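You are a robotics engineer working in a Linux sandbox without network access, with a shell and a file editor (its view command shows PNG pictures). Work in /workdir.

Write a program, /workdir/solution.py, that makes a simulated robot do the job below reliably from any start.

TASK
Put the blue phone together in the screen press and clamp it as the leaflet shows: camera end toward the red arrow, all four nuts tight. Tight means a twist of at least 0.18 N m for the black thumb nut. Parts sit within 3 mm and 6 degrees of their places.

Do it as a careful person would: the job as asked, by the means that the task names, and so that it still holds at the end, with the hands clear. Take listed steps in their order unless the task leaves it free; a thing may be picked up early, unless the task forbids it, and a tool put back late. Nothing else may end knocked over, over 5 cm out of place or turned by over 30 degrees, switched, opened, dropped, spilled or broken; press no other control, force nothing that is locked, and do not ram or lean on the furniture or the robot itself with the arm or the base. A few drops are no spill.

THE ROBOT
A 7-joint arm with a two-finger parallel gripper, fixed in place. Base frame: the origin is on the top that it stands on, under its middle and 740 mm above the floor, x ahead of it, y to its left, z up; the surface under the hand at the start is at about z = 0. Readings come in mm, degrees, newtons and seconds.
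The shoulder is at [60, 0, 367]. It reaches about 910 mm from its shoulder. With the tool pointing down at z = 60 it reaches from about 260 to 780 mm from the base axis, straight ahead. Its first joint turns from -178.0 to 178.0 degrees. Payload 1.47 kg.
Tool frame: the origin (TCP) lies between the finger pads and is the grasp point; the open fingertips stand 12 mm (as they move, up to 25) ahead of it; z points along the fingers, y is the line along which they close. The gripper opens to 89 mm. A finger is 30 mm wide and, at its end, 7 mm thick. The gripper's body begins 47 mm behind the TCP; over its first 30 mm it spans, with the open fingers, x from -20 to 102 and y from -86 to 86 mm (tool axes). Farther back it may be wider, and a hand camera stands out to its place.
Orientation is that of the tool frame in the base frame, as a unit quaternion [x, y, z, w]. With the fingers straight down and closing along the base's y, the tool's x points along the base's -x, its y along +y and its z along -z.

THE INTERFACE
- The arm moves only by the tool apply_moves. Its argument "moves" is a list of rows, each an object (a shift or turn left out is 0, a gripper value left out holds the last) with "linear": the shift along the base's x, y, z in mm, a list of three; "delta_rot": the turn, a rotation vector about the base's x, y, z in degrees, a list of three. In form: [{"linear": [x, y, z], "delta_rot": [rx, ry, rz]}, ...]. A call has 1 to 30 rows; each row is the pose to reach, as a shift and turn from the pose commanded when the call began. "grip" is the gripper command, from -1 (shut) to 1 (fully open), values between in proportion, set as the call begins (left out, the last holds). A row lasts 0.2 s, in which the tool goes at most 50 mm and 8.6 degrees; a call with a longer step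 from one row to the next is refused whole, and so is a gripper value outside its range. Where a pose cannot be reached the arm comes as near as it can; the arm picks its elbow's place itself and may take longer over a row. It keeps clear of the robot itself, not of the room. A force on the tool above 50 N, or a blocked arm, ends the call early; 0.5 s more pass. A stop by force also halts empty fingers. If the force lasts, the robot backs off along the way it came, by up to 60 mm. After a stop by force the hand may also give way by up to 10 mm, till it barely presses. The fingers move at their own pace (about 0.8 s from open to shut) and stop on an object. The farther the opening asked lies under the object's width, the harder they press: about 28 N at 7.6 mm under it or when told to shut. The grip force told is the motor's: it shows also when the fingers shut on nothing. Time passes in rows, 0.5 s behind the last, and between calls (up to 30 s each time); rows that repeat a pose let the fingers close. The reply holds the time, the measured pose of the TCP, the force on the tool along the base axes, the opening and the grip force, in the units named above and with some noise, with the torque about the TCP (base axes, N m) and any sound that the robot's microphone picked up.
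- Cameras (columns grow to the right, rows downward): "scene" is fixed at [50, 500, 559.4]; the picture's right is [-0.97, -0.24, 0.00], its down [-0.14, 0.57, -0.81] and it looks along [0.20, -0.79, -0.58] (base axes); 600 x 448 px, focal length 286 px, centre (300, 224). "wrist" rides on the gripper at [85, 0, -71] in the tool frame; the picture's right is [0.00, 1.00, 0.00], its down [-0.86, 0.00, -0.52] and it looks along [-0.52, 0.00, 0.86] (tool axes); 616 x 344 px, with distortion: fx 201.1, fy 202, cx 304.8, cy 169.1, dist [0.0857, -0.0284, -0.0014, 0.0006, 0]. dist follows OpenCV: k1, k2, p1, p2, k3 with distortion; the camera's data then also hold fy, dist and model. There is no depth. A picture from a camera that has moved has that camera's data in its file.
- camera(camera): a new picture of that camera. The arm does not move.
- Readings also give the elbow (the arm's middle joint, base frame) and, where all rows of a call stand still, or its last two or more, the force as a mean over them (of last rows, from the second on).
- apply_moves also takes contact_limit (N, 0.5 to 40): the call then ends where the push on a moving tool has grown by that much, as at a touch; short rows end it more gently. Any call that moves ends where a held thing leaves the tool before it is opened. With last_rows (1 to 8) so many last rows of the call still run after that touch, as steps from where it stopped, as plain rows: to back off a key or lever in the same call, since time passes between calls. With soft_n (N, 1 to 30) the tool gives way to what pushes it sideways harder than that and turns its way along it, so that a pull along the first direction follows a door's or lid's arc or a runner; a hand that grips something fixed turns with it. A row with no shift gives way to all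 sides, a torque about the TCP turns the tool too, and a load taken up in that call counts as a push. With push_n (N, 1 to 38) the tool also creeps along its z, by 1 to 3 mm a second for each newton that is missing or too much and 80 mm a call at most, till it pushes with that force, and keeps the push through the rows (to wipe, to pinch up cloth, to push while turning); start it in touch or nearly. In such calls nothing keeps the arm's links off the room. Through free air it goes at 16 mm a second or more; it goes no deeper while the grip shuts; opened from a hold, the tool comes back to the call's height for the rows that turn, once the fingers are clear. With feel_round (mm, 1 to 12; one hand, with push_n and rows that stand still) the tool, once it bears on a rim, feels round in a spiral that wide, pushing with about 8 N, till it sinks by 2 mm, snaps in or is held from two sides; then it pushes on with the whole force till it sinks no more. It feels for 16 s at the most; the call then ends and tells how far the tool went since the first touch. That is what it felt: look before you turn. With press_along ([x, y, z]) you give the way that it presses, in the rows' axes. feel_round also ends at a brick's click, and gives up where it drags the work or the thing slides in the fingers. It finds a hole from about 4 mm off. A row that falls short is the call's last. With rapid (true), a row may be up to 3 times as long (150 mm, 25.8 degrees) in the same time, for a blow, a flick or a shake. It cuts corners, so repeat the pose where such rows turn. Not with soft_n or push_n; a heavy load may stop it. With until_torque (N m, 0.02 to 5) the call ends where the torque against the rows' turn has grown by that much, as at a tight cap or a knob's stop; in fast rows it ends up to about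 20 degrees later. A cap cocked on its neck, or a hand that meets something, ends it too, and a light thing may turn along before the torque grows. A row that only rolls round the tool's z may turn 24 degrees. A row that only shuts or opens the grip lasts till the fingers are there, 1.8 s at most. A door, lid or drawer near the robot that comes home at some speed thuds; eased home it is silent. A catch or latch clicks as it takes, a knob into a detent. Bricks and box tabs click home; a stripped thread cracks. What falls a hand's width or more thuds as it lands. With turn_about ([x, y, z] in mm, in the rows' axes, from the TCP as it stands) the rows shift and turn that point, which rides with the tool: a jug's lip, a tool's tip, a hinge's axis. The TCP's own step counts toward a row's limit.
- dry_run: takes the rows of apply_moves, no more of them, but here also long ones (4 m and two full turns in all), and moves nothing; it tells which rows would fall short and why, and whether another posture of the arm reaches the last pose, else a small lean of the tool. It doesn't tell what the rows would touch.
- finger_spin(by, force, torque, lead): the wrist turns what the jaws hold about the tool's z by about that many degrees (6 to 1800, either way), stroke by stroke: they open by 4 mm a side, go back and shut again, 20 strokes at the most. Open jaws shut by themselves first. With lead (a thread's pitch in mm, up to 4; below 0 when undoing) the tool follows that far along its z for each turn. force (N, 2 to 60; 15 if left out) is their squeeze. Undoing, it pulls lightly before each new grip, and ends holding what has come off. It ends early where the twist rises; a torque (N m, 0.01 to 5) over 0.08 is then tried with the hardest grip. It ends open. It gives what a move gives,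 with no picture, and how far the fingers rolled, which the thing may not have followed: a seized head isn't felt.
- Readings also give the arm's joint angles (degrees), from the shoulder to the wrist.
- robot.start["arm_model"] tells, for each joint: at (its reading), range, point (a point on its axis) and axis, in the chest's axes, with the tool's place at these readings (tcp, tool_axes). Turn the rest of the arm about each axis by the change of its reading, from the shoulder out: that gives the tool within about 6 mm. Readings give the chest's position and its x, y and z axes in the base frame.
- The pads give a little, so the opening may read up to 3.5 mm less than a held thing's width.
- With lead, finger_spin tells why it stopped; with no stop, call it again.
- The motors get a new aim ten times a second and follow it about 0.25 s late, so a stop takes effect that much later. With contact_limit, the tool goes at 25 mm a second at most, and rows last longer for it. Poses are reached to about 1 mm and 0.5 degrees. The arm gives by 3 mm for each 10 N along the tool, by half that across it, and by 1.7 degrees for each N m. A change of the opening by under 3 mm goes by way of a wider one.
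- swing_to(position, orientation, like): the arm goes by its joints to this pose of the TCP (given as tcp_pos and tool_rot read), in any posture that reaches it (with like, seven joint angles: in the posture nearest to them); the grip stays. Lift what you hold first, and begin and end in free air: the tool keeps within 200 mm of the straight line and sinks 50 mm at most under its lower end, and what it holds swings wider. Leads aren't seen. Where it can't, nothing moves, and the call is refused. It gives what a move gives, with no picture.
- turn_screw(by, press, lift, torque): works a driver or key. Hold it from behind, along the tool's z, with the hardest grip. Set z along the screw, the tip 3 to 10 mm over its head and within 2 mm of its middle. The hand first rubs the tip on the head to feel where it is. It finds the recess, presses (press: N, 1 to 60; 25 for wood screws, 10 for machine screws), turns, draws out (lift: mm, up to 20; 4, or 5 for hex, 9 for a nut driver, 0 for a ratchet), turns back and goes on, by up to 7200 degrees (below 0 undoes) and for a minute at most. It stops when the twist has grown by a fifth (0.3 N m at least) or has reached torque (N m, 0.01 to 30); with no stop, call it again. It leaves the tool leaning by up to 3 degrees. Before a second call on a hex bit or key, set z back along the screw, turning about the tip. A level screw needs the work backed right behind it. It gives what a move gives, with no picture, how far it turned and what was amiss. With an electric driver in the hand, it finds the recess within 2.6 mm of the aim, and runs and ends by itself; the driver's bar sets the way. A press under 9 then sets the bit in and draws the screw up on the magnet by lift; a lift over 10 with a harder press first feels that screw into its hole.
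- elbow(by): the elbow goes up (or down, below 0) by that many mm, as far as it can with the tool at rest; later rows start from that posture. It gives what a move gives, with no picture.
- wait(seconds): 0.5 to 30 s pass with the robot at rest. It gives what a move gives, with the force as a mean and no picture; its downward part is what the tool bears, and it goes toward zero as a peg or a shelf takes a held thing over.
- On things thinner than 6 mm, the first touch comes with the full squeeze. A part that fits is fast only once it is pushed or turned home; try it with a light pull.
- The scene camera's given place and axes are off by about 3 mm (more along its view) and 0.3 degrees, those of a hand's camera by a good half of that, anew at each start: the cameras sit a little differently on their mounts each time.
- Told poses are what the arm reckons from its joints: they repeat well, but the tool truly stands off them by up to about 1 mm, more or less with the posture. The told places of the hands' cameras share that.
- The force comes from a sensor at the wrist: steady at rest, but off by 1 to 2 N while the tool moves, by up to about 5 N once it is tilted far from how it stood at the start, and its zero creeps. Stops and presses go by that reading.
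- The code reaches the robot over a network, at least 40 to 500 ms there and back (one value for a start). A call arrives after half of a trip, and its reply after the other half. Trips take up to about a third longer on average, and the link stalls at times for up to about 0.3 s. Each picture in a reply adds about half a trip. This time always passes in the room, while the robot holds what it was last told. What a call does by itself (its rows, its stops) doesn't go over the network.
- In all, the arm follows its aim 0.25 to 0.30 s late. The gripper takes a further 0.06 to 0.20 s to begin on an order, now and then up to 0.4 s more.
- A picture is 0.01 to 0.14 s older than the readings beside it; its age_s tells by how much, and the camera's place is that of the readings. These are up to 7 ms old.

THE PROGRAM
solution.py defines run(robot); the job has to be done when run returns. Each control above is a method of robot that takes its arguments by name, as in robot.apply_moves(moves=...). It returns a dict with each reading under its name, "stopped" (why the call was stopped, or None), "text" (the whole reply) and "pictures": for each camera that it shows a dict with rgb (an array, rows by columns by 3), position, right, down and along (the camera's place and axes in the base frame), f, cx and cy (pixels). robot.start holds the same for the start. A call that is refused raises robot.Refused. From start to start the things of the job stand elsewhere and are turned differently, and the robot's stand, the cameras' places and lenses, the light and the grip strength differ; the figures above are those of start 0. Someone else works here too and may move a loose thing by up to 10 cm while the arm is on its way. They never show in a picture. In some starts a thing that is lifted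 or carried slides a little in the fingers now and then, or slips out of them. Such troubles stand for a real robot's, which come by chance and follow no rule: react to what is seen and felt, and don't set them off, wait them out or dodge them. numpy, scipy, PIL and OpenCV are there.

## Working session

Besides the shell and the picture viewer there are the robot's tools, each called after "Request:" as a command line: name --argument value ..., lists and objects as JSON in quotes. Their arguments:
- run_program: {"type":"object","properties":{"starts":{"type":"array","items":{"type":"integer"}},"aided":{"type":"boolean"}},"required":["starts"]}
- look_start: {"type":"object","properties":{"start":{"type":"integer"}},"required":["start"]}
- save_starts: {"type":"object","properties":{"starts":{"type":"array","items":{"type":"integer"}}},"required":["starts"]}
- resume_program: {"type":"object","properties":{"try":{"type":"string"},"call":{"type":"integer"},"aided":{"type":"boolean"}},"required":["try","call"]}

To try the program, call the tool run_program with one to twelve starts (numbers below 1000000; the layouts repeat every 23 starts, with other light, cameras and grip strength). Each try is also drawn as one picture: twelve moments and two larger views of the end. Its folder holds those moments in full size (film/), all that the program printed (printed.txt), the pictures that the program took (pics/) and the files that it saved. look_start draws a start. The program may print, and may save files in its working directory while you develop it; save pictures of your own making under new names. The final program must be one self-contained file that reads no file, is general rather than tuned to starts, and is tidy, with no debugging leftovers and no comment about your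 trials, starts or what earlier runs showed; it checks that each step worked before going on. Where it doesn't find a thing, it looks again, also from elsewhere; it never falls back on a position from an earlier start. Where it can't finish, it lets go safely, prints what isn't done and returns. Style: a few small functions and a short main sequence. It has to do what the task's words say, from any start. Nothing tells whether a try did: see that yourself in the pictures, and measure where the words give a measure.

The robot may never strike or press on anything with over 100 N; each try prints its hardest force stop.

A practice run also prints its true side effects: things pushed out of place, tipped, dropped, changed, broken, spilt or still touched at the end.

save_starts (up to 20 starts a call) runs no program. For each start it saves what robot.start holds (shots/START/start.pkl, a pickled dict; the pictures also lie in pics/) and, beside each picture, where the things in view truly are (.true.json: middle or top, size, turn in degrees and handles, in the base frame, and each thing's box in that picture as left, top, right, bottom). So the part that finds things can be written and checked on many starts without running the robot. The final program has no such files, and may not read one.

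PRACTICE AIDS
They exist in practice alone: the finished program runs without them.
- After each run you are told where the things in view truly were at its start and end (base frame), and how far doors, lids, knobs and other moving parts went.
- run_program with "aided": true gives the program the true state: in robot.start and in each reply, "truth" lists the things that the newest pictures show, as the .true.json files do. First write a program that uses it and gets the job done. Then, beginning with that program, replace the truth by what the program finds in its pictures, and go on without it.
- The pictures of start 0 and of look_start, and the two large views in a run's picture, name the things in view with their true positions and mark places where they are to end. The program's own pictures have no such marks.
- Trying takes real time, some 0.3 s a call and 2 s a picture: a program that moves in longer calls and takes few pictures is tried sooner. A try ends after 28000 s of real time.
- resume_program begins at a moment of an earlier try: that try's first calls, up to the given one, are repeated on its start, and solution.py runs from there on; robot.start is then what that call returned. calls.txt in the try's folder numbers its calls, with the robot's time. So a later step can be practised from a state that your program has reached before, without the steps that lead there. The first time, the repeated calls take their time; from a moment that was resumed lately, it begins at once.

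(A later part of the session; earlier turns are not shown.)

Request:
run_program --starts '[345,346,347,348,349,350,351,352,353,354,355,356]'

```text
start 345: the program ran to its end; ended at 3211 s after 1784 calls; force stops 0; side effects: none; picture: runs/050_start345/film.png
truly, at the start (base frame, mm): cream corner block middle [431.0, 74.0, 11.0], turned 61.0 degrees; cream corner block middle [474.0, 261.0, 11.0], turned -175.0 degrees; cream corner block middle [461.0, 120.0, 11.0], turned -156.0 degrees; cream corner block middle [539.0, 235.0, 11.0], turned -149.0 degrees; red press pad middle [323.0, -252.0, 4.0], turned 44.0 degrees; red press pad middle [369.0, -16.0, 4.0], turned -145.0 degrees; blue phone body middle [574.0, -293.0, 4.0], turned 50.0 degrees; small main board middle [769.0, -262.0, 7.0], turned -54.0 degrees; slim black battery middle [668.0, -218.0, 2.0], turned -36.0 degrees; white touch screen middle [670.0, -330.0, 10.0], turned 45.0 degrees; clear press plate middle [592.0, -35.0, 16.0], turned -58.0 degrees; yellow buffer middle [483.0, 50.0, 5.0], turned -89.0 degrees; yellow buffer middle [519.0, 125.0, 5.0], turned -112.0 degrees; yellow buffer middle [435.0, 173.0, 5.0], turned -120.0 degrees; yellow buffer middle [382.0, 113.0, 5.0], turned -13.0 degrees; black thumb nut middle [717.0, -116.0, 7.0], turned -140.0 degrees
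truly, at the end (base frame, mm): cream corner block middle [553.0, -174.0, 23.0], turned -44.0 degrees; cream corner block middle [430.0, -130.0, 23.0], turned 135.0 degrees; cream corner block middle [514.0, -213.0, 23.0], turned -136.0 degrees; cream corner block middle [469.0, -91.0, 23.0], turned 45.0 degrees; red press pad middle [492.0, -152.0, 34.0], turned 135.0 degrees; clear press plate middle [492.0, -153.0, 54.0], turned 135.0 degrees; black thumb nut middle [581.0, -185.0, 62.0], turned 180.0 degrees; black thumb nut middle [524.0, -241.0, 62.0], turned 151.0 degrees; black thumb nut middle [402.0, -120.0, 62.0], turned 74.0 degrees; black thumb nut middle [459.0, -63.0, 62.0], turned -137.0 degrees; black dust cap middle [268.0, 128.0, 14.0], turned -45.0 degrees; press leaflet middle [734.0, 91.0, 133.0], turned -45.0 degrees; black dust cap middle [237.0, 159.0, 14.0], turned -45.0 degrees; white cell spacer middle [166.0, 117.0, 6.0], turned -43.0 degrees; blue button cap middle [207.0, 189.0, 14.0], turned -45.0 degrees
A nut is tight at 0.23 N m.
A nut is tight at 0.23 N m.
A nut is tight at 0.22 N m.
A nut is tight at 0.24 N m.
The phone is assembled and clamped.

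start 346: the program ran to its end; ended at 2868 s after 1264 calls; force stops 0; side effects: none; picture: runs/050_start346/film.png
truly, at the start (base frame, mm): cream corner block middle [269.0, -227.0, 11.0], turned 143.0 degrees; cream corner block middle [215.0, -218.0, 11.0], turned 5.0 degrees; cream corner block middle [481.0, -146.0, 11.0], turned -124.0 degrees; cream corner block middle [409.0, -175.0, 11.0], turned 133.0 degrees; red press pad middle [45.0, -247.0, 4.0], turned 65.0 degrees; red press pad middle [284.0, -124.0, 4.0], turned 15.0 degrees; blue phone body middle [5.0, -459.0, 4.0], turned 118.0 degrees; small main board middle [309.0, -632.0, 11.0], turned -107.0 degrees; slim black battery middle [351.0, -557.0, 8.0], turned -91.0 degrees; white touch screen middle [113.0, -675.0, 7.0], turned -4.0 degrees; clear press plate middle [335.0, -410.0, 16.0], turned -90.0 degrees; yellow buffer middle [384.0, -126.0, 5.0], turned -41.0 degrees; yellow buffer middle [324.0, -220.0, 5.0], turned -152.0 degrees; black thumb nut middle [119.0, -480.0, 7.0], turned -169.0 degrees; black thumb nut middle [448.0, -707.0, 7.0], turned 81.0 degrees; black thumb nut middle [187.0, -570.0, 7.0], turned -62.0 degrees
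truly, at the end (base frame, mm): cream corner block middle [162.0, -346.0, 23.0], turned 90.0 degrees; cream corner block middle [218.0, -346.0, 23.0], turned 0.0 degrees; cream corner block middle [218.0, -464.0, 23.0], turned -90.0 degrees; cream corner block middle [163.0, -464.0, 23.0], turned 179.0 degrees; red press pad middle [191.0, -404.0, 34.0], turned 90.0 degrees; clear press plate middle [190.0, -405.0, 54.0], turned -90.0 degrees; black thumb nut middle [150.0, -491.0, 62.0], turned 88.0 degrees; black thumb nut middle [230.0, -319.0, 62.0], turned -6.0 degrees; black thumb nut middle [230.0, -491.0, 62.0], turned 45.0 degrees; black thumb nut middle [150.0, -319.0, 62.0], turned 24.0 degrees; black dust cap middle [230.0, -49.0, 14.0], turned -90.0 degrees; press leaflet middle [510.0, -439.0, 133.0], turned -92.0 degrees; black dust cap middle [230.0, -5.0, 14.0], turned -90.0 degrees; white cell spacer middle [150.0, 15.0, 6.0], turned -88.0 degrees; orange hood middle [320.0, 35.0, 32.0], turned -90.0 degrees
A nut is tight at 0.28 N m.
A nut is tight at 0.26 N m.
A nut is tight at 0.29 N m.
A nut is tight at 0.32 N m.
The phone is assembled and clamped.

start 347: the program ran to its end; ended at 3164 s after 1374 calls; force stops 0; side effects: none; picture: runs/050_start347/film.png
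truly, at the start (base frame, mm): cream corner block middle [356.0, -102.0, 11.0], turned 59.0 degrees; cream corner block middle [384.0, -240.0, 11.0], turned 83.0 degrees; cream corner block middle [418.0, -61.0, 11.0], turned 108.0 degrees; cream corner block middle [482.0, -129.0, 11.0], turned -129.0 degrees; red press pad middle [225.0, -246.0, 4.0], turned -5.0 degrees; red press pad middle [236.0, -113.0, 4.0], turned -5.0 degrees; blue phone body middle [231.0, -573.0, 4.0], turned 89.0 degrees; small main board middle [346.0, -661.0, 9.0], turned -89.0 degrees; slim black battery middle [310.0, -573.0, 11.0], turned -75.0 degrees; white touch screen middle [195.0, -655.0, 10.0], turned 1.0 degrees; clear press plate middle [338.0, -414.0, 16.0], turned -88.0 degrees; yellow buffer middle [257.0, -361.0, 5.0], turned -106.0 degrees; yellow buffer middle [339.0, -210.0, 5.0], turned -4.0 degrees; yellow buffer middle [50.0, -311.0, 5.0], turned -8.0 degrees; black thumb nut middle [42.0, -489.0, 7.0], turned -96.0 degrees; black thumb nut middle [504.0, -662.0, 7.0], turned -75.0 degrees
truly, at the end (base frame, mm): cream corner block middle [218.0, -346.0, 23.0], turned 0.0 degrees; cream corner block middle [217.0, -464.0, 23.0], turned -90.0 degrees; cream corner block middle [162.0, -464.0, 23.0], turned -180.0 degrees; cream corner block middle [163.0, -346.0, 23.0], turned 90.0 degrees; red press pad middle [189.0, -405.0, 16.0], turned 90.0 degrees; red press pad middle [190.0, -405.0, 34.0], turned -90.0 degrees; clear press plate middle [190.0, -405.0, 54.0], turned -90.0 degrees; black thumb nut middle [230.0, -491.0, 62.0], turned 133.0 degrees; black thumb nut middle [230.0, -319.0, 62.0], turned -148.0 degrees; black thumb nut middle [150.0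, -491.0, 62.0], turned 158.0 degrees; black thumb nut middle [150.0, -319.0, 62.0], turned 156.0 degrees; press leaflet middle [536.0, -405.0, 133.0], turned -90.0 degrees; white cell spacer middle [150.0, 15.0, 6.0], turned -88.0 degrees
A nut is tight at 0.27 N m.
A nut is tight at 0.27 N m.
A nut is tight at 0.30 N m.
A nut is tight at 0.27 N m.
The phone is assembled and clamped.

start 348: the program ran to its end; ended at 1784 s after 1114 calls; force stops 0; side effects: none; picture: runs/050_start348/film.png
truly, at the start (base frame, mm): cream corner block middle [160.0, 465.0, 11.0], turned -14.0 degrees; cream corner block middle [379.0, 465.0, 11.0], turned 105.0 degrees; cream corner block middle [524.0, 401.0, 11.0], turned -3.0 degrees; cream corner block middle [375.0, 392.0, 11.0], turned 73.0 degrees; red press pad middle [242.0, 308.0, 4.0], turned -14.0 degrees; red press pad middle [263.0, 399.0, 4.0], turned 2.0 degrees; blue phone body middle [285.0, -185.0, 4.0], turned 178.0 degrees; small main board middle [372.0, -97.0, 12.0], turned -85.0 degrees; slim black battery middle [392.0, 6.0, 10.0], turned -97.0 degrees; white touch screen middle [231.0, -102.0, 10.0], turned 3.0 degrees; clear press plate middle [389.0, 178.0, 16.0], turned -98.0 degrees; yellow buffer middle [73.0, 448.0, 5.0], turned 87.0 degrees; yellow buffer middle [353.0, 325.0, 5.0], turned -3.0 degrees; yellow buffer middle [439.0, 405.0, 5.0], turned -12.0 degrees; yellow buffer middle [120.0, 252.0, 5.0], turned -170.0 degrees; black thumb nut middle [434.0, -66.0, 7.0], turned 144.0 degrees
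truly, at the end (base frame, mm): cream corner block middle [122.0, 345.0, 11.0], turned -23.0 degrees; cream corner block middle [267.0, 87.0, 23.0], turned -90.0 degrees; cream corner block middle [38.0, 380.0, 11.0], turned -11.0 degrees; cream corner block middle [213.0, 204.0, 23.0], turned 91.0 degrees; red press pad middle [242.0, 308.0, 4.0], turned -14.0 degrees; red press pad middle [263.0, 399.0, 4.0], turned 2.0 degrees; blue phone body middle [285.0, -185.0, 4.0], turned 178.0 degrees; small main board middle [372.0, -97.0, 12.0], turned -85.0 degrees; slim black battery middle [392.0, 6.0, 10.0], turned -97.0 degrees; white touch screen middle [231.0, -102.0, 10.0], turned 3.0 degrees; clear press plate middle [389.0, 178.0, 16.0], turned -98.0 degrees; yellow buffer middle [73.0, 448.0, 5.0], turned 87.0 degrees; yellow buffer middle [353.0, 325.0, 5.0], turned -3.0 degrees; yellow buffer middle [439.0, 405.0, 5.0], turned -12.0 degrees; yellow buffer middle [120.0, 252.0, 5.0], turned -170.0 degrees; black thumb nut middle [434.0, -66.0, 7.0], turned 144.0 degrees
Stopped: the corner block does not get to its place as it is held. Not done: fit a corner block, fit a corner block, fit a press pad, fit a phone body, fit a battery, fit a main board, fit a touch screen, fit a press pad, fit a press plate, fit a buffer, fit a buffer, fit a buffer, fit a buffer, fit a thumb nut, fit a thumb nut, fit a thumb nut, fit a thumb nut, try a nut for tightness, try a nut for tightness, try a nut for tightness, try a nut for tightness.

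start 349: the program ran to its end; ended at 2749 s after 1326 calls; force stops 0; side effects: none; picture: runs/050_start349/film.png
truly, at the start (base frame, mm): cream corner block middle [318.0, 41.0, 11.0], turned -70.0 degrees; cream corner block middle [379.0, 137.0, 11.0], turned 174.0 degrees; cream corner block middle [388.0, 316.0, 11.0], turned -90.0 degrees; cream corner block middle [334.0, 266.0, 11.0], turned 109.0 degrees; red press pad middle [281.0, -168.0, 4.0], turned 86.0 degrees; red press pad middle [191.0, 102.0, 4.0], turned -135.0 degrees; blue phone body middle [511.0, -204.0, 4.0], turned -141.0 degrees; small main board middle [684.0, -161.0, 12.0], turned -45.0 degrees; slim black battery middle [656.0, -87.0, 8.0], turned -64.0 degrees; white touch screen middle [600.0, -268.0, 10.0], turned 45.0 degrees; clear press plate middle [519.0, 20.0, 16.0], turned -39.0 degrees; yellow buffer middle [340.0, 168.0, 5.0], turned 144.0 degrees; yellow buffer middle [344.0, 88.0, 5.0], turned -10.0 degrees; yellow buffer middle [253.0, 187.0, 5.0], turned 158.0 degrees; yellow buffer middle [383.0, 67.0, 5.0], turned -7.0 degrees; black thumb nut middle [786.0, -95.0, 7.0], turned -136.0 degrees
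truly, at the end (base frame, mm): cream corner block middle [443.0, -142.0, 23.0], turned -135.0 degrees; cream corner block middle [359.0, -59.0, 23.0], turned 135.0 degrees; cream corner block middle [482.0, -104.0, 23.0], turned -45.0 degrees; cream corner block middle [398.0, -20.0, 23.0], turned 45.0 degrees; red press pad middle [420.0, -81.0, 34.0], turned 135.0 degrees; clear press plate middle [421.0, -81.0, 54.0], turned -45.0 degrees; black thumb nut middle [453.0, -170.0, 62.0], turned 119.0 degrees; black thumb nut middle [388.0, 8.0, 62.0], turned 8.0 degrees; black thumb nut middle [332.0, -49.0, 62.0], turned 70.0 degrees; black thumb nut middle [510.0, -114.0, 62.0], turned -111.0 degrees; press leaflet middle [663.0, 139.0, 133.0], turned -46.0 degrees; black dust cap middle [197.0, 199.0, 14.0], turned -45.0 degrees; black dust cap middle [166.0, 230.0, 14.0], turned -45.0 degrees; white cell spacer middle [95.0, 187.0, 6.0], turned -43.0 degrees
A nut is tight at 0.33 N m.
A nut is tight at 0.31 N m.
A nut is tight at 0.27 N m.
A nut is tight at 0.29 N m.
The phone is assembled and clamped.

start 350: the program ran to its end; ended at 2482 s after 1330 calls; force stops 0; side effects: none; picture: runs/050_start350/film.png
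truly, at the start (base frame, mm): cream corner block middle [351.0, 157.0, 11.0], turned -79.0 degrees; cream corner block middle [391.0, -220.0, 11.0], turned -43.0 degrees; cream corner block middle [408.0, 212.0, 11.0], turned 110.0 degrees; cream corner block middle [464.0, 289.0, 11.0], turned -97.0 degrees; red press pad middle [342.0, -89.0, 4.0], turned 67.0 degrees; red press pad middle [400.0, 99.0, 4.0], turned 47.0 degrees; blue phone body middle [477.0, -425.0, 4.0], turned -58.0 degrees; small main board middle [779.0, -222.0, 10.0], turned -37.0 degrees; slim black battery middle [656.0, -199.0, 2.0], turned -59.0 degrees; white touch screen middle [545.0, -391.0, 6.0], turned 28.0 degrees; clear press plate middle [587.0, -40.0, 16.0], turned -48.0 degrees; yellow buffer middle [474.0, 49.0, 5.0], turned -133.0 degrees; yellow buffer middle [230.0, -64.0, 5.0], turned 174.0 degrees; yellow buffer middle [515.0, 101.0, 5.0], turned 71.0 degrees; yellow buffer middle [498.0, 148.0, 5.0], turned 107.0 degrees; black thumb nut middle [747.0, -126.0, 7.0], turned -62.0 degrees
truly, at the end (base frame, mm): cream corner block middle [469.0, -91.0, 23.0], turned 45.0 degrees; cream corner block middle [514.0, -213.0, 23.0], turned -136.0 degrees; cream corner block middle [430.0, -129.0, 23.0], turned 135.0 degrees; cream corner block middle [553.0, -175.0, 23.0], turned -45.0 degrees; red press pad middle [491.0, -152.0, 34.0], turned -45.0 degrees; red press pad middle [492.0, -153.0, 16.0], turned -45.0 degrees; blue phone body middle [491.0, -152.0, 24.0], turned -45.0 degrees; clear press plate middle [492.0, -153.0, 54.0], turned -45.0 degrees; black thumb nut middle [402.0, -120.0, 62.0], turned -102.0 degrees; black thumb nut middle [459.0, -63.0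, 62.0], turned 123.0 degrees; black thumb nut middle [524.0, -241.0, 62.0], turned 27.0 degrees; black thumb nut middle [581.0, -185.0, 62.0], turned 155.0 degrees; black dust cap middle [268.0, 128.0, 14.0], turned -45.0 degrees; press leaflet middle [734.0, 91.0, 133.0], turned -45.0 degrees; black dust cap middle [237.0, 159.0, 14.0], turned -45.0 degrees; white cell spacer middle [166.0, 117.0, 6.0], turned -43.0 degrees
A nut is tight at 0.27 N m.
A nut is tight at 0.31 N m.
A nut is tight at 0.27 N m.
A nut is tight at 0.37 N m.
The phone is assembled and clamped.

start 351: the program ran to its end; ended at 2854 s after 1299 calls; force stops 0; side effects: none; picture: runs/050_start351/film.png
truly, at the start (base frame, mm): cream corner block middle [447.0, 230.0, 11.0], turned -23.0 degrees; cream corner block middle [346.0, 70.0, 11.0], turned -168.0 degrees; cream corner block middle [388.0, 149.0, 11.0], turned -43.0 degrees; cream corner block middle [440.0, 67.0, 11.0], turned -102.0 degrees; red press pad middle [379.0, -47.0, 4.0], turned 49.0 degrees; red press pad middle [286.0, -12.0, 4.0], turned 39.0 degrees; blue phone body middle [523.0, -345.0, 4.0], turned 45.0 degrees; small main board middle [711.0, -155.0, 10.0], turned -54.0 degrees; slim black battery middle [653.0, -238.0, 2.0], turned -45.0 degrees; white touch screen middle [668.0, -338.0, 10.0], turned 48.0 degrees; clear press plate middle [588.0, -52.0, 16.0], turned -38.0 degrees; yellow buffer middle [495.0, 45.0, 5.0], turned -31.0 degrees; yellow buffer middle [462.0, 131.0, 5.0], turned -112.0 degrees; yellow buffer middle [237.0, -115.0, 5.0], turned 83.0 degrees; yellow buffer middle [463.0, 21.0, 5.0], turned 12.0 degrees; black thumb nut middle [785.0, -167.0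, 7.0], turned 63.0 degrees
truly, at the end (base frame, mm): cream corner block middle [430.0, -130.0, 23.0], turned 135.0 degrees; cream corner block middle [514.0, -214.0, 23.0], turned -135.0 degrees; cream corner block middle [469.0, -91.0, 23.0], turned 45.0 degrees; cream corner block middle [553.0, -174.0, 23.0], turned -45.0 degrees; red press pad middle [491.0, -153.0, 34.0], turned -45.0 degrees; red press pad middle [492.0, -152.0, 16.0], turned -45.0 degrees; blue phone body middle [492.0, -152.0, 24.0], turned -45.0 degrees; white touch screen middle [492.0, -152.0, 29.0], turned -45.0 degrees; clear press plate middle [491.0, -152.0, 54.0], turned -45.0 degrees; black thumb nut middle [402.0, -120.0, 62.0], turned 37.0 degrees; black thumb nut middle [459.0, -63.0, 62.0], turned -142.0 degrees; black thumb nut middle [581.0, -185.0, 62.0], turned 95.0 degrees; black thumb nut middle [524.0, -241.0, 62.0], turned 158.0 degrees; black dust cap middle [268.0, 128.0, 14.0], turned -45.0 degrees; press leaflet middle [734.0, 91.0, 133.0], turned -45.0 degrees; black dust cap middle [237.0, 159.0, 14.0], turned -45.0 degrees
A nut is tight at 0.27 N m.
A nut is tight at 0.29 N m.
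A nut is tight at 0.28 N m.
A nut is tight at 0.27 N m.
The phone is assembled and clamped.

start 352: the program ran to its end; ended at 3037 s after 1443 calls; force stops 0; side effects: none; picture: runs/050_start352/film.png
truly, at the start (base frame, mm): cream corner block middle [354.0, 164.0, 11.0], turned 130.0 degrees; cream corner block middle [336.0, 115.0, 11.0], turned 130.0 degrees; cream corner block middle [400.0, 145.0, 11.0], turned 40.0 degrees; cream corner block middle [370.0, 313.0, 11.0], turned -67.0 degrees; red press pad middle [266.0, -158.0, 4.0], turned -153.0 degrees; red press pad middle [263.0, 6.0, 4.0], turned 60.0 degrees; blue phone body middle [569.0, -197.0, 4.0], turned -141.0 degrees; small main board middle [714.0, -176.0, 8.0], turned -25.0 degrees; slim black battery middle [630.0, -95.0, 11.0], turned -47.0 degrees; white touch screen middle [599.0, -260.0, 10.0], turned 45.0 degrees; clear press plate middle [527.0, 18.0, 16.0], turned -45.0 degrees; yellow buffer middle [600.0, 55.0, 5.0], turned 119.0 degrees; yellow buffer middle [479.0, -191.0, 5.0], turned 178.0 degrees; yellow buffer middle [253.0, 216.0, 5.0], turned 32.0 degrees; yellow buffer middle [368.0, 45.0, 5.0], turned 39.0 degrees; black thumb nut middle [667.0, -30.0, 7.0], turned -38.0 degrees
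truly, at the end (base frame, mm): cream corner block middle [359.0, -59.0, 23.0], turned 135.0 degrees; cream corner block middle [398.0, -20.0, 23.0], turned 45.0 degrees; cream corner block middle [443.0, -143.0, 23.0], turned -135.0 degrees; cream corner block middle [482.0, -103.0, 23.0], turned -45.0 degrees; red press pad middle [421.0, -81.0, 16.0], turned 135.0 degrees; red press pad middle [421.0, -81.0, 34.0], turned 135.0 degrees; blue phone body middle [420.0, -80.0, 24.0], turned -45.0 degrees; clear press plate middle [421.0, -81.0, 54.0], turned 135.0 degrees; black thumb nut middle [510.0, -114.0, 62.0], turned -80.0 degrees; black thumb nut middle [332.0, -49.0, 62.0], turned 34.0 degrees; black thumb nut middle [388.0, 8.0, 62.0], turned 21.0 degrees; black thumb nut middle [453.0, -170.0, 62.0], turned 126.0 degrees; black dust cap middle [197.0, 199.0, 14.0], turned -45.0 degrees; press leaflet middle [666.0, 162.0, 133.0], turned -45.0 degrees; black dust cap middle [166.0, 230.0, 14.0], turned -45.0 degrees
A nut is tight at 0.33 N m.
A nut is tight at 0.25 N m.
A nut is tight at 0.27 N m.
A nut is tight at 0.27 N m.
The phone is assembled and clamped.

start 353: the program ran to its end; ended at 3091 s after 1604 calls; force stops 0; side effects: none; picture: runs/050_start353/film.png
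truly, at the start (base frame, mm): cream corner block middle [311.0, -119.0, 11.0], turned -48.0 degrees; cream corner block middle [391.0, 229.0, 11.0], turned -40.0 degrees; cream corner block middle [397.0, 320.0, 11.0], turned 28.0 degrees; cream corner block middle [425.0, 184.0, 11.0], turned 68.0 degrees; red press pad middle [298.0, 24.0, 4.0], turned 47.0 degrees; red press pad middle [228.0, 68.0, 4.0], turned 41.0 degrees; blue phone body middle [446.0, -304.0, 4.0], turned -61.0 degrees; small main board middle [614.0, -86.0, 12.0], turned -14.0 degrees; slim black battery middle [560.0, -177.0, 2.0], turned -64.0 degrees; white touch screen middle [634.0, -258.0, 9.0], turned 47.0 degrees; clear press plate middle [511.0, 51.0, 16.0], turned -36.0 degrees; yellow buffer middle [354.0, 195.0, 5.0], turned 20.0 degrees; yellow buffer middle [342.0, 259.0, 5.0], turned 28.0 degrees; yellow buffer middle [260.0, 199.0, 5.0], turned 23.0 degrees; yellow buffer middle [352.0, 105.0, 5.0], turned 45.0 degrees; black thumb nut middle [683.0, -60.0, 7.0], turned -30.0 degrees
truly, at the end (base frame, mm): cream corner block middle [399.0, -20.0, 23.0], turned 45.0 degrees; cream corner block middle [360.0, -59.0, 23.0], turned 135.0 degrees; cream corner block middle [443.0, -143.0, 23.0], turned -136.0 degrees; cream corner block middle [482.0, -104.0, 23.0], turned -45.0 degrees; red press pad middle [421.0, -82.0, 16.0], turned -45.0 degrees; red press pad middle [421.0, -82.0, 34.0], turned -45.0 degrees; blue phone body middle [421.0, -81.0, 24.0], turned -45.0 degrees; clear press plate middle [421.0, -82.0, 54.0], turned -45.0 degrees; black thumb nut middle [510.0, -114.0, 62.0], turned -78.0 degrees; black thumb nut middle [453.0, -170.0, 62.0], turned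 154.0 degrees; black thumb nut middle [388.0, 8.0, 62.0], turned -3.0 degrees; black thumb nut middle [332.0, -49.0, 62.0], turned 151.0 degrees; black dust cap middle [197.0, 199.0, 14.0], turned -45.0 degrees; press leaflet middle [664.0, 162.0, 133.0], turned -45.0 degrees; black dust cap middle [166.0, 230.0, 14.0], turned -45.0 degrees
A nut is tight at 0.24 N m.
A nut is tight at 0.28 N m.
A nut is tight at 0.25 N m.
A nut is tight at 0.23 N m.
The phone is assembled and clamped.

start 354: the program ran to its end; ended at 3176 s after 1902 calls; force stops 0; side effects: none; picture: runs/050_start354/film.png
truly, at the start (base frame, mm): cream corner block middle [506.0, -136.0, 11.0], turned -22.0 degrees; cream corner block middle [-19.0, -183.0, 11.0], turned 65.0 degrees; cream corner block middle [410.0, -82.0, 11.0], turned 163.0 degrees; cream corner block middle [338.0, -139.0, 11.0], turned -85.0 degrees; red press pad middle [104.0, -242.0, 4.0], turned 2.0 degrees; red press pad middle [219.0, -160.0, 4.0], turned -178.0 degrees; blue phone body middle [128.0, -547.0, 4.0], turned 169.0 degrees; small main board middle [316.0, -661.0, 12.0], turned -85.0 degrees; slim black battery middle [264.0, -575.0, 2.0], turned -104.0 degrees; white touch screen middle [200.0, -657.0, 10.0], turned -1.0 degrees; clear press plate middle [350.0, -391.0, 16.0], turned -80.0 degrees; yellow buffer middle [98.0, -169.0, 5.0], turned -102.0 degrees; yellow buffer middle [234.0, -93.0, 5.0], turned 71.0 degrees; yellow buffer middle [325.0, -259.0, 5.0], turned -122.0 degrees; yellow buffer middle [386.0, -149.0, 5.0], turned 50.0 degrees; black thumb nut middle [384.0, -561.0, 7.0], turned -2.0 degrees
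truly, at the end (base frame, mm): cream corner block middle [163.0, -464.0, 23.0], turned 180.0 degrees; cream corner block middle [218.0, -346.0, 23.0], turned 0.0 degrees; cream corner block middle [163.0, -346.0, 23.0], turned 90.0 degrees; cream corner block middle [218.0, -464.0, 23.0], turned -90.0 degrees; red press pad middle [190.0, -404.0, 34.0], turned -90.0 degrees; clear press plate middle [190.0, -406.0, 54.0], turned -90.0 degrees; black thumb nut middle [230.0, -491.0, 62.0], turned 13.0 degrees; black thumb nut middle [230.0, -319.0, 62.0], turned 149.0 degrees; black thumb nut middle [150.0, -319.0, 62.0], turned 164.0 degrees; black thumb nut middle [150.0, -491.0, 62.0], turned -103.0 degrees; black dust cap middle [230.0, -49.0, 14.0], turned -90.0 degrees; press leaflet middle [536.0, -405.0, 133.0], turned -90.0 degrees; black dust cap middle [230.0, -5.0, 14.0], turned -90.0 degrees; white cell spacer middle [150.0, 15.0, 6.0], turned -88.0 degrees; orange hood middle [320.0, 35.0, 32.0], turned -90.0 degrees
A nut is tight at 0.28 N m.
A nut is tight at 0.26 N m.
A nut is tight at 0.28 N m.
A nut is tight at 0.29 N m.
The phone is assembled and clamped.

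start 355: the program ran to its end; ended at 2601 s after 1320 calls; force stops 0; side effects: none; picture: runs/050_start355/film.png
truly, at the start (base frame, mm): cream corner block middle [386.0, -209.0, 11.0], turned 112.0 degrees; cream corner block middle [206.0, -131.0, 11.0], turned 57.0 degrees; cream corner block middle [370.0, 355.0, 11.0], turned -168.0 degrees; cream corner block middle [363.0, 234.0, 11.0], turned 76.0 degrees; red press pad middle [309.0, 14.0, 4.0], turned 45.0 degrees; red press pad middle [216.0, 113.0, 4.0], turned -119.0 degrees; blue phone body middle [502.0, -239.0, 4.0], turned 43.0 degrees; small main board middle [699.0, -116.0, 4.0], turned -39.0 degrees; slim black battery middle [593.0, -151.0, 2.0], turned -53.0 degrees; white touch screen middle [612.0, -252.0, 10.0], turned 43.0 degrees; clear press plate middle [497.0, 22.0, 16.0], turned -51.0 degrees; yellow buffer middle [545.0, 102.0, 5.0], turned -150.0 degrees; yellow buffer middle [399.0, 141.0, 5.0], turned -26.0 degrees; yellow buffer middle [377.0, 99.0, 5.0], turned -19.0 degrees; yellow buffer middle [325.0, 261.0, 5.0], turned -56.0 degrees; black thumb nut middle [641.0, -37.0, 7.0], turned -102.0 degrees
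truly, at the end (base frame, mm): cream corner block middle [482.0, -104.0, 23.0], turned -45.0 degrees; cream corner block middle [398.0, -20.0, 23.0], turned 46.0 degrees; cream corner block middle [443.0, -143.0, 23.0], turned -135.0 degrees; cream corner block middle [360.0, -59.0, 23.0], turned 135.0 degrees; red press pad middle [421.0, -81.0, 34.0], turned -45.0 degrees; red press pad middle [421.0, -81.0, 16.0], turned -45.0 degrees; blue phone body middle [421.0, -81.0, 24.0], turned -45.0 degrees; clear press plate middle [421.0, -82.0, 54.0], turned 135.0 degrees; black thumb nut middle [510.0, -114.0, 62.0], turned -145.0 degrees; black thumb nut middle [388.0, 8.0, 62.0], turned -43.0 degrees; black thumb nut middle [332.0, -49.0, 62.0], turned 84.0 degrees; black thumb nut middle [453.0, -170.0, 62.0], turned -111.0 degrees; press leaflet middle [664.0, 162.0, 133.0], turned -45.0 degrees; white cell spacer middle [95.0, 187.0, 6.0], turned -43.0 degrees
A nut is tight at 0.28 N m.
A nut is tight at 0.29 N m.
A nut is tight at 0.31 N m.
A nut is tight at 0.28 N m.
The phone is assembled and clamped.

start 356: the program ran to its end; ended at 2524 s after 1353 calls; force stops 0; side effects: none; picture: runs/050_start356/film.png
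truly, at the start (base frame, mm): cream corner block middle [356.0, -68.0, 11.0], turned -139.0 degrees; cream corner block middle [428.0, -185.0, 11.0], turned -86.0 degrees; cream corner block middle [528.0, -96.0, 11.0], turned 120.0 degrees; cream corner block middle [91.0, -209.0, 11.0], turned -121.0 degrees; red press pad middle [268.0, -189.0, 4.0], turned -10.0 degrees; red press pad middle [243.0, -72.0, 4.0], turned 19.0 degrees; blue phone body middle [82.0, -484.0, 4.0], turned -162.0 degrees; small main board middle [426.0, -602.0, 3.0], turned -78.0 degrees; slim black battery middle [261.0, -518.0, 2.0], turned -79.0 degrees; white touch screen middle [240.0, -606.0, 10.0], turned -2.0 degrees; clear press plate middle [397.0, -354.0, 16.0], turned -88.0 degrees; yellow buffer middle [149.0, -380.0, 5.0], turned 36.0 degrees; yellow buffer middle [315.0, 17.0, 5.0], turned 91.0 degrees; yellow buffer middle [383.0, -126.0, 5.0], turned -124.0 degrees; yellow buffer middle [361.0, -184.0, 5.0], turned 13.0 degrees; black thumb nut middle [458.0, -488.0, 7.0], turned -88.0 degrees
truly, at the end (base frame, mm): cream corner block middle [212.0, -296.0, 23.0], turned 91.0 degrees; cream corner block middle [267.0, -414.0, 23.0], turned -90.0 degrees; cream corner block middle [268.0, -296.0, 23.0], turned 0.0 degrees; cream corner block middle [213.0, -414.0, 23.0], turned 180.0 degrees; red press pad middle [240.0, -356.0, 34.0], turned -90.0 degrees; blue phone body middle [240.0, -355.0, 24.0], turned -90.0 degrees; clear press plate middle [240.0, -355.0, 54.0], turned 90.0 degrees; black thumb nut middle [280.0, -441.0, 62.0], turned 3.0 degrees; black thumb nut middle [280.0, -269.0, 62.0], turned -68.0 degrees; black thumb nut middle [200.0,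 -269.0, 62.0], turned -127.0 degrees; black thumb nut middle [200.0, -441.0, 62.0], turned -115.0 degrees; press leaflet middle [588.0, -356.0, 133.0], turned -90.0 degrees; white cell spacer middle [200.0, 65.0, 6.0], turned -88.0 degrees
A nut is tight at 0.30 N m.
A nut is tight at 0.31 N m.
A nut is tight at 0.30 N m.
A nut is tight at 0.27 N m.
The phone is assembled and clamped.
```

```bash
cd /workdir && ls runs/050_start348 && ls runs/050_start348/pics | wc -l && sed -n 1,5p runs/050_start348/calls.txt | cut -c1-300 && sed -n 150,330p runs/050_start348/calls.txt | cut -c1-140
```

```text
calls.txt
film
film.png
pics
printed.txt
solution.py
238
1 0.9 s apply_moves
2 5.8 s apply_moves
3 12.4 s apply_moves
4 14.2 s elbow
5 14.5 s camera
150 366.9 s apply_moves
151 367.1 s camera
152 368.4 s apply_moves
153 371.2 s apply_moves
154 373.0 s apply_moves
155 375.1 s apply_moves
156 375.8 s camera
157 376.3 s dry_run
158 379.4 s apply_moves
159 381.2 s elbow
160 385.8 s swing_to
161 387.5 s elbow
162 388.1 s dry_run
163 391.6 s apply_moves
164 393.6 s apply_moves
165 393.9 s camera
166 395.5 s dry_run
167 401.0 s apply_moves
168 401.3 s camera
169 405.9 s apply_moves
170 406.3 s dry_run
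171 409.4 s apply_moves
172 410.8 s apply_moves
173 411.1 s camera
174 412.6 s dry_run
175 415.2 s apply_moves
176 416.6 s elbow
177 418.7 s apply_moves
178 419.0 s camera
179 423.8 s apply_moves
180 424.2 s dry_run
181 428.9 s apply_moves
182 430.3 s apply_moves
183 430.6 s camera
184 434.3 s apply_moves
185 436.1 s apply_moves
186 437.6 s apply_moves
187 438.0 s dry_run
188 441.3 s apply_moves
189 444.1 s apply_moves
190 444.4 s camera
191 445.7 s apply_moves
192 448.5 s apply_moves
193 450.3 s apply_moves
194 451.7 s apply_moves
195 452.4 s camera
196 453.2 s dry_run
197 455.2 s apply_moves
198 456.6 s apply_moves
199 457.3 s camera
200 458.0 s dry_run
201 460.4 s apply_moves
202 461.8 s apply_moves
203 462.5 s camera
204 463.2 s dry_run
205 466.4 s apply_moves
206 468.6 s apply_moves
207 468.9 s camera
208 470.2 s dry_run
209 476.1 s apply_moves
210 478.1 s elbow
211 478.4 s camera
212 483.2 s apply_moves
213 483.6 s dry_run
214 487.6 s apply_moves
215 489.1 s apply_moves
216 489.3 s camera
217 493.1 s apply_moves
218 494.9 s apply_moves
219 496.4 s apply_moves
220 496.8 s dry_run
221 497.2 s dry_run
222 497.6 s dry_run
223 498.0 s dry_run
224 502.2 s apply_moves
225 503.2 s apply_moves
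226 504.6 s elbow
227 505.0 s dry_run
228 505.4 s dry_run
229 505.7 s dry_run
230 506.1 s dry_run
231 507.8 s apply_moves
232 508.2 s dry_run
233 508.5 s dry_run
234 508.9 s dry_run
235 509.4 s dry_run
236 513.7 s apply_moves
237 516.9 s apply_moves
238 518.5 s apply_moves
239 519.9 s apply_moves
240 520.5 s dry_run
241 522.4 s apply_moves
242 524.4 s apply_moves
243 524.7 s camera
244 528.2 s dry_run
245 530.4 s apply_moves
246 530.7 s camera
247 531.4 s dry_run
248 534.0 s apply_moves
249 534.3 s camera
250 535.0 s dry_run
251 537.6 s apply_moves
252 537.9 s camera
253 539.0 s dry_run
254 541.4 s apply_moves
255 541.7 s camera
256 542.4 s dry_run
257 544.9 s apply_moves
258 546.1 s elbow
259 546.4 s camera
260 547.1 s dry_run
261 549.1 s apply_moves
262 550.4 s elbow
263 550.6 s camera
264 557.2 s dry_run
265 559.2 s apply_moves
266 559.5 s camera
267 564.5 s apply_moves
268 564.9 s dry_run
269 566.9 s apply_moves
270 568.3 s apply_moves
271 570.0 s elbow
272 570.3 s camera
273 574.1 s apply_moves
274 575.4 s apply_moves
275 577.6 s apply_moves
276 579.0 s apply_moves
277 579.8 s dry_run
278 580.2 s dry_run
279 580.7 s dry_run
280 581.1 s dry_run
281 584.8 s apply_moves
282 586.0 s elbow
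283 586.5 s dry_run
284 586.9 s dry_run
285 587.2 s dry_run
286 587.6 s dry_run
287 589.7 s apply_moves
288 590.1 s dry_run
289 590.5 s dry_run
290 590.8 s dry_run
291 591.4 s dry_run
292 595.3 s apply_moves
293 598.3 s apply_moves
294 599.9 s apply_moves
295 601.4 s apply_moves
296 602.0 s dry_run
297 605.0 s apply_moves
298 606.3 s elbow
299 608.3 s apply_moves
300 608.6 s camera
301 614.4 s apply_moves
302 614.8 s dry_run
303 617.9 s apply_moves
304 619.4 s apply_moves
305 620.7 s elbow
306 621.0 s camera
307 624.7 s apply_moves
308 625.9 s apply_moves
309 628.0 s apply_moves
310 629.4 s apply_moves
311 630.0 s dry_run
312 630.4 s dry_run
313 630.8 s dry_run
314 631.2 s dry_run
315 635.5 s apply_moves
316 636.5 s apply_moves
317 637.8 s elbow
318 638.2 s dry_run
319 638.5 s dry_run
320 638.9 s dry_run
321 639.3 s dry_run
322 641.3 s apply_moves
323 642.6 s elbow
324 643.1 s dry_run
325 643.5 s dry_run
326 643.8 s dry_run
327 644.4 s dry_run
328 648.4 s apply_moves
329 651.6 s apply_moves
330 653.5 s apply_moves
```

View /workdir/runs/050_start348/film.png

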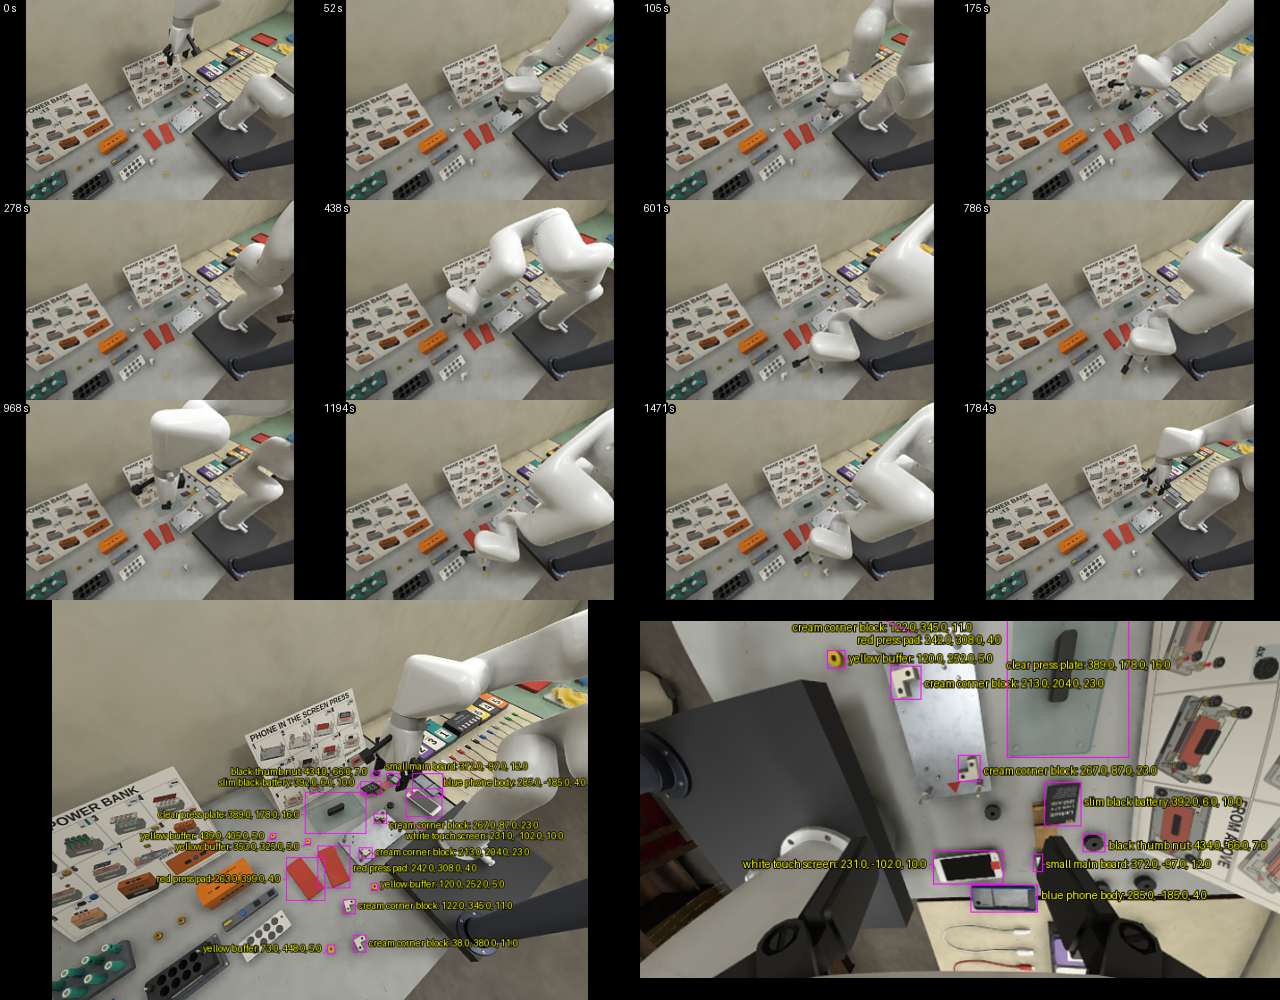

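```bash
cd /workdir && ls -d runs/*_start{3,26,95,118,141,233,302,325} 2>/dev/null; for r in $(ls -d runs/*_start{233,302,325}); do echo $r; awk '/> insert/{c++} c==3' $r/log.txt | grep -v plan_grasp | head -14 | cut -c1-200; done; cat x_t.py | head -40; cat src/z_hooks.py | head -60
```

```text
runs/012_start3
runs/013_start3
runs/014_start3
runs/017_start3
runs/020_start3
runs/023_start3
runs/025_start118
runs/026_start118
runs/030_start141
runs/031_start118
runs/031_start141
runs/031_start95
runs/034_start95
runs/035_start95
runs/036_start95
runs/038_start95
runs/039_start118
runs/039_start141
runs/039_start95
runs/040_start233
runs/042_start233
runs/044_start302
runs/045_start325
runs/040_start233
[187] > insert   {kind=corner block place=(59.0,-27.4,12.0 y-90.0 t0.0) holder=press} 
[188]    dry would fall short: row 16, 17 (row 16: the arm would meet the robot's body; short by 11.0 mm and 9.0 degrees; another posture of the arm reaches the last pose)
[190]     apply_moves 30 {} 366.9 [310.0, 194.5, 81.4] F [-0.2, 0.7, 0.1] op 28.0 25.1 j57 34 1 M 0.0 el 644.0 
[191]     apply_moves 19 {} 372.1 [229.1, 92.9, 85.0] F [-0.3, 0.6, 0.1] op 28.0 25.6 j57 -44 145 M 0.0 el 663.0 
[192]     apply_moves 2 {'contact_limit': 6} 374.4 [213.4, 85.0, 61.1] F [-0.2, 0.4, 0.0] op 28.0 25.2 j57 -77 175 M 0.0 el 645.9 
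[192] > aim_at_seat   {kind=corner block place=(59.0,-27.4,12.0 y-90.0 t0.0) holder=press} 
[193]    look (213.1,-0.0,128.1 y179.5 t148.5)
[193]    hold (-1.7,0.0,31.1 y90.0 t180.0) change [-0.2 -0.1  0.  -0.   0.   0. ]
[193]    true [214.0, 86.0, 41.0] 179.0 0 [30.0, 52.0] mine (213.4,87.1,30.0 y179.5 t0.4)
[193] < aim_at_seat (212.4,84.8,43.1 y-89.9 t180.0) cpu 0.1
[194]     apply_moves 1 {'contact_limit': 6} 375.7 [212.8, 84.3, 58.4] F [-0.3, 0.3, 0.0] op 28.0 25.7 j57 -74 173 M 0.0 el 642.0 
[195]     apply_moves 9 {'contact_limit': 4} 378.4 [212.4, 85.0, 42.7] F [-0.6, 0.7, 0.1] op 28.0 25.6 j57 -58 164 M 0.0 el 618.2  stopped in row 9: the force on the tool changed by as much as was ask
[195] < insert None cpu 0.4
[195] > release   
runs/042_start233
[186] > insert   {kind=corner block place=(59.0,-27.4,12.0 y-90.0 t0.0) holder=press} 
[188]     apply_moves 30 {} 392.2 [288.8, 138.8, 82.2] F [-0.4, 0.5, 0.2] op 28.0 25.6 j57 10 78 M 0.0 el 657.1 
[189]     apply_moves 7 {} 394.4 [221.2, 88.6, 72.8] F [-0.1, 0.4, 0.4] op 28.0 25.3 j57 -51 150 M 0.0 el 661.0 
[190]     apply_moves 1 {'contact_limit': 6} 395.7 [213.3, 84.9, 60.9] F [-0.4, 0.8, 0.3] op 28.0 25.4 j57 -78 176 M 0.0 el 643.9 
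[190] > aim_at_seat   {kind=corner block place=(59.0,-27.4,12.0 y-90.0 t0.0) holder=press} 
[191]    look (213.6,-0.2,127.6 y-179.8 t148.4)
[191]    hold (-2.5,0.0,30.6 y90.0 t180.0) change [-0.3 -0.1  0.  -0.   0.   0.1]
[191]    true [213.0, 87.0, 42.0] 180.0 0 [30.0, 53.0] mine (213.4,87.9,30.3 y-179.7 t0.4)
[191] < aim_at_seat (213.0,84.1,42.7 y-89.8 t180.0) cpu 0.1
[192]     apply_moves 1 {'contact_limit': 6} 397.1 [213.7, 84.4, 58.0] F [-0.2, 0.4, 0.3] op 28.0 25.3 j57 -72 171 M 0.0 el 640.9 
[193]     apply_moves 9 {'contact_limit': 4} 399.7 [212.5, 84.7, 42.0] F [-0.7, 0.0, 0.0] op 28.0 25.8 j57 -58 163 M 0.01 el 617.9  stopped in row 9: the force on the tool changed by as much as was as
[193] < insert None cpu 0.3
[193] > release   
[194]     apply_moves 3 {'grip': -0.1} 401.4 [212.4, 84.7, 42.0] F [-0.6, 0.2, 0.5] op 39.9 0.0 j57 -58 163 M 0.0 el 618.0 
runs/044_start302
[209] > insert   {kind=corner block place=(59.0,-27.4,12.0 y-90.0 t0.0) holder=press} 
[211]     apply_moves 30 {} 435.6 [298.5, 142.0, 84.4] F [-0.4, 0.0, 0.1] op 28.0 24.5 j57 1 81 M 0.0 el 657.3 
[212]     apply_moves 8 {} 438.1 [220.8, 84.3, 72.2] F [-0.2, -0.1, 0.1] op 28.0 24.5 j57 -54 152 M 0.02 el 660.8 
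[213]     apply_moves 1 {'contact_limit': 6} 440.3 [212.8, 80.6, 61.1] F [-0.4, -0.2, -0.2] op 28.0 24.7 j57 -66 164 M 0.01 el 649.8 
[213] > aim_at_seat   {kind=corner block place=(59.0,-27.4,12.0 y-90.0 t0.0) holder=press} 
[214]    look (214.1,-4.9,129.4 y-180.0 t148.8)
[214]    hold (-5.7,0.0,30.8 y90.0 t180.0) change [ 0.1 -0.1  0.  -0.  -0.   0.1]
[214] < aim_at_seat (212.4,80.4,42.8 y-89.9 t180.0) cpu 0.1
[215]     apply_moves 1 {'contact_limit': 6} 441.4 [213.0, 80.5, 57.8] F [-0.4, 0.4, 0.1] op 28.0 24.4 j57 -65 163 M 0.0 el 645.0 
[216]     apply_moves 9 {'contact_limit': 4} 444.0 [212.5, 80.4, 42.9] F [-0.6, 0.6, 0.1] op 28.0 24.7 j57 -58 162 M 0.02 el 618.1  stopped in row 9: the force on the tool changed by as much as was as
[216] < insert None cpu 0.4
[216] > release   
[217]     apply_moves 3 {'grip': -0.1} 445.6 [212.5, 80.4, 42.9] F [-0.6, 0.2, 0.2] op 40.0 0.0 j57 -58 162 M 0.02 el 618.1 
[218]     apply_moves 3 {} 446.9 [212.4, 80.4, 77.8] F [-0.2, 0.0, -0.1] op 40.0 0.1 j57 -73 163 M 0.0 el 659.0 
runs/045_start325
[202] > insert   {kind=corner block place=(59.0,-27.4,12.0 y-90.0 t0.0) holder=press} 
[204]     apply_moves 30 {} 398.0 [287.4, 138.0, 83.0] F [0.2, -0.1, 0.0] op 27.9 26.2 j57 7 81 M 0.0 el 657.9 
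[205]     apply_moves 7 {} 400.2 [219.3, 87.6, 72.9] F [-0.3, -0.5, 0.2] op 27.9 25.8 j57 -53 152 M 0.0 el 661.1 
[206]     apply_moves 1 {'contact_limit': 6} 402.1 [211.9, 82.8, 61.4] F [0.1, -0.2, 0.0] op 27.9 26.4 j57 -58 157 M 0.01 el 651.9 
[206] > aim_at_seat   {kind=corner block place=(59.0,-27.4,12.0 y-90.0 t0.0) holder=press} 
[207]    look (212.4,-3.7,131.7 y179.8 t148.9)
[207]    hold (-1.8,-0.0,31.1 y90.0 t180.0) change [-0.2 -0.1  0.  -0.   0.   0. ]
[207] < aim_at_seat (212.3,83.6,43.1 y-90.0 t180.0) cpu 0.1
[208]     apply_moves 1 {'contact_limit': 6} 403.3 [211.9, 83.1, 57.7] F [0.1, 0.1, -0.4] op 27.9 26.1 j57 -57 157 M 0.01 el 648.0 
[209]     apply_moves 9 {'contact_limit': 4} 406.0 [212.6, 83.9, 42.7] F [0.1, -0.1, -0.4] op 27.9 26.3 j57 -53 158 M 0.01 el 625.1  stopped in row 9: the force on the tool changed by as much as was a
[209] < insert None cpu 0.3
[209] > release   
[210]     apply_moves 3 {'grip': -0.1} 407.6 [212.3, 83.7, 42.6] F [0.4, -0.1, 0.3] op 40.1 0.0 j57 -53 158 M 0.01 el 625.1 
[211]     apply_moves 3 {} 408.9 [211.9, 83.7, 77.9] F [0.0, -0.3, 0.0] op 40.1 0.1 j57 -76 166 M 0.01 el 657.0 

def run(robot):
    np.set_printoptions(precision=2)
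    arm=Arm(robot);m=arm.mount
    bench=find_press(arm)
    feel_height(arm,bench)
    feel_height(arm,bench)
    gauge_press(arm,bench)
    feel_height(arm,bench)
    print('mount',between(m,arm.mount),bench.press.pose[:3,3])


# ================= DEV HOOKS
import pickle, time, traceback
np.set_printoptions(precision=1,suppress=True,linewidth=200)
_S={'views':[], 'arm':None,'bench':None,'n':0}
_T0=time.time();_LOG=open('log.txt','w')
def L(*a):
    print(f"[{_S['n']}]",*a,file=_LOG,flush=True)
def tw(T):
    return f"({T[0,3]:.1f},{T[1,3]:.1f},{T[2,3]:.1f} y{yaw_of(T):.1f} t{tilt_of(T):.1f})"
def _fmt(x):
    if isinstance(x,Thing): return f"{x.kind.name.split()[-1]}{tw(x.pose)}s{x.sureness:.2f}"
    if isinstance(x,Kind): return x.name
    if isinstance(x,np.ndarray): return tw(x) if x.shape==(4,4) else str(x) if x.size<7 else f'arr{x.shape}'
    if isinstance(x,(Arm,Bench,View)): return ''
    if isinstance(x,(list,tuple)): return '['+' '.join(_fmt(y) for y in x[:4])+']'
    if isinstance(x,float): return f'{x:.2f}'
    if hasattr(x,'__dataclass_fields__'): return '{'+' '.join(k+'='+_fmt(getattr(x,k)) for k in x.__dataclass_fields__)+'}'
    return str(x)
class _Rob:
    def __init__(s,r): s._r=r; s.start=r.start; s.Refused=r.Refused
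    def __getattr__(s,n):
        def f(**k):
            if _S['n']-_S.get('fill',_S['n'])>900: raise RuntimeError('dev cap')
            r=getattr(s._r,n)(**k);_S['n']+=1;_S['reply']=r
            if n=='dry_run':
                if not r["text"].startswith("every row"): L('   dry',r['text'][:200])
            elif n!='camera':
                L('   ',n,len(k.get('moves',[])),{a:(round(b,2) if isinstance(b,float) else b) for a,b in k.items() if a!='moves'},r['time_s'],r['tcp_pos'],'F',r['wrist_force'],'op',r['opening'],r['finger_force'],'j57',*[int(r['joint angles'][k]) for k in (4,6)],'M',r['moment'][2],'el',r['elbow'][2],r['text'].split('time_s')[0][:150],*[t[:110].replace('\n','; ') for t in r['text'].split('chest axes')[1].split('\n',1)[1:]])
            return r
        return f
def _snap():
    b=_S['bench']
    return [(t.kind.name,t.pose.copy(),t.sureness,t.placed) for t in b.fixed+b.things] if b else []
_look=Arm.look
def _look2(s):
    if _S['views']: _S['views'][-1]['after']=_snap()
    v=_look(s);v.n=_S['n']
    _S['views'].append(dict(n=_S['n'],hand=v.hand,mount=v.mount,op=s.opening,before=_snap(),hold=s.hold if s.load else None,load=s.load and s.load.kind.name,truth=_S['reply'].get('truth')));L('   look',tw(v.pose));return v
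Arm.look=_look2
_binit=Bench.__init__
def _binit2(s,*a): _binit(s,*a);_S['bench']=s;L('bench',_fmt(a[0]),[(tw(inv(a[0].pose)@l.pose@at(y=-150))) for l in a[1]])
Bench.__init__=_binit2
def _wrap(name,loud=False):
    g=globals()
    if name not in g: return
    f=g[name]
    def w(*a,**k):
        if name in('fill','check_nut'): _S['fill']=_S['n']
        L('>',name,*[_fmt(x) for x in a],k or '');t=time.process_time()
        try: r=f(*a,**k)
        except Exception as e:
            L('!',name,repr(e))
            if loud: print(f"[{_S['n']}]",e)
            raise
        L('<',name,_fmt(r),*[_fmt(x) for x in a if isinstance(x,Thing)],f'cpu {time.process_time()-t:.1f}');return r
    g[name]=w
for _n in 'drag_nearer feel_height push_level slide_leaflet leaflet_shift gauge_press survey plan_grasp misfit untwist press_home spin_tight release inspect close_in pick put_aside insert aim_at_seat search_near search find_attitude tighten in_the_way fill check_nut'.split(): _wrap(_n)
_si=Setback.__init__
```

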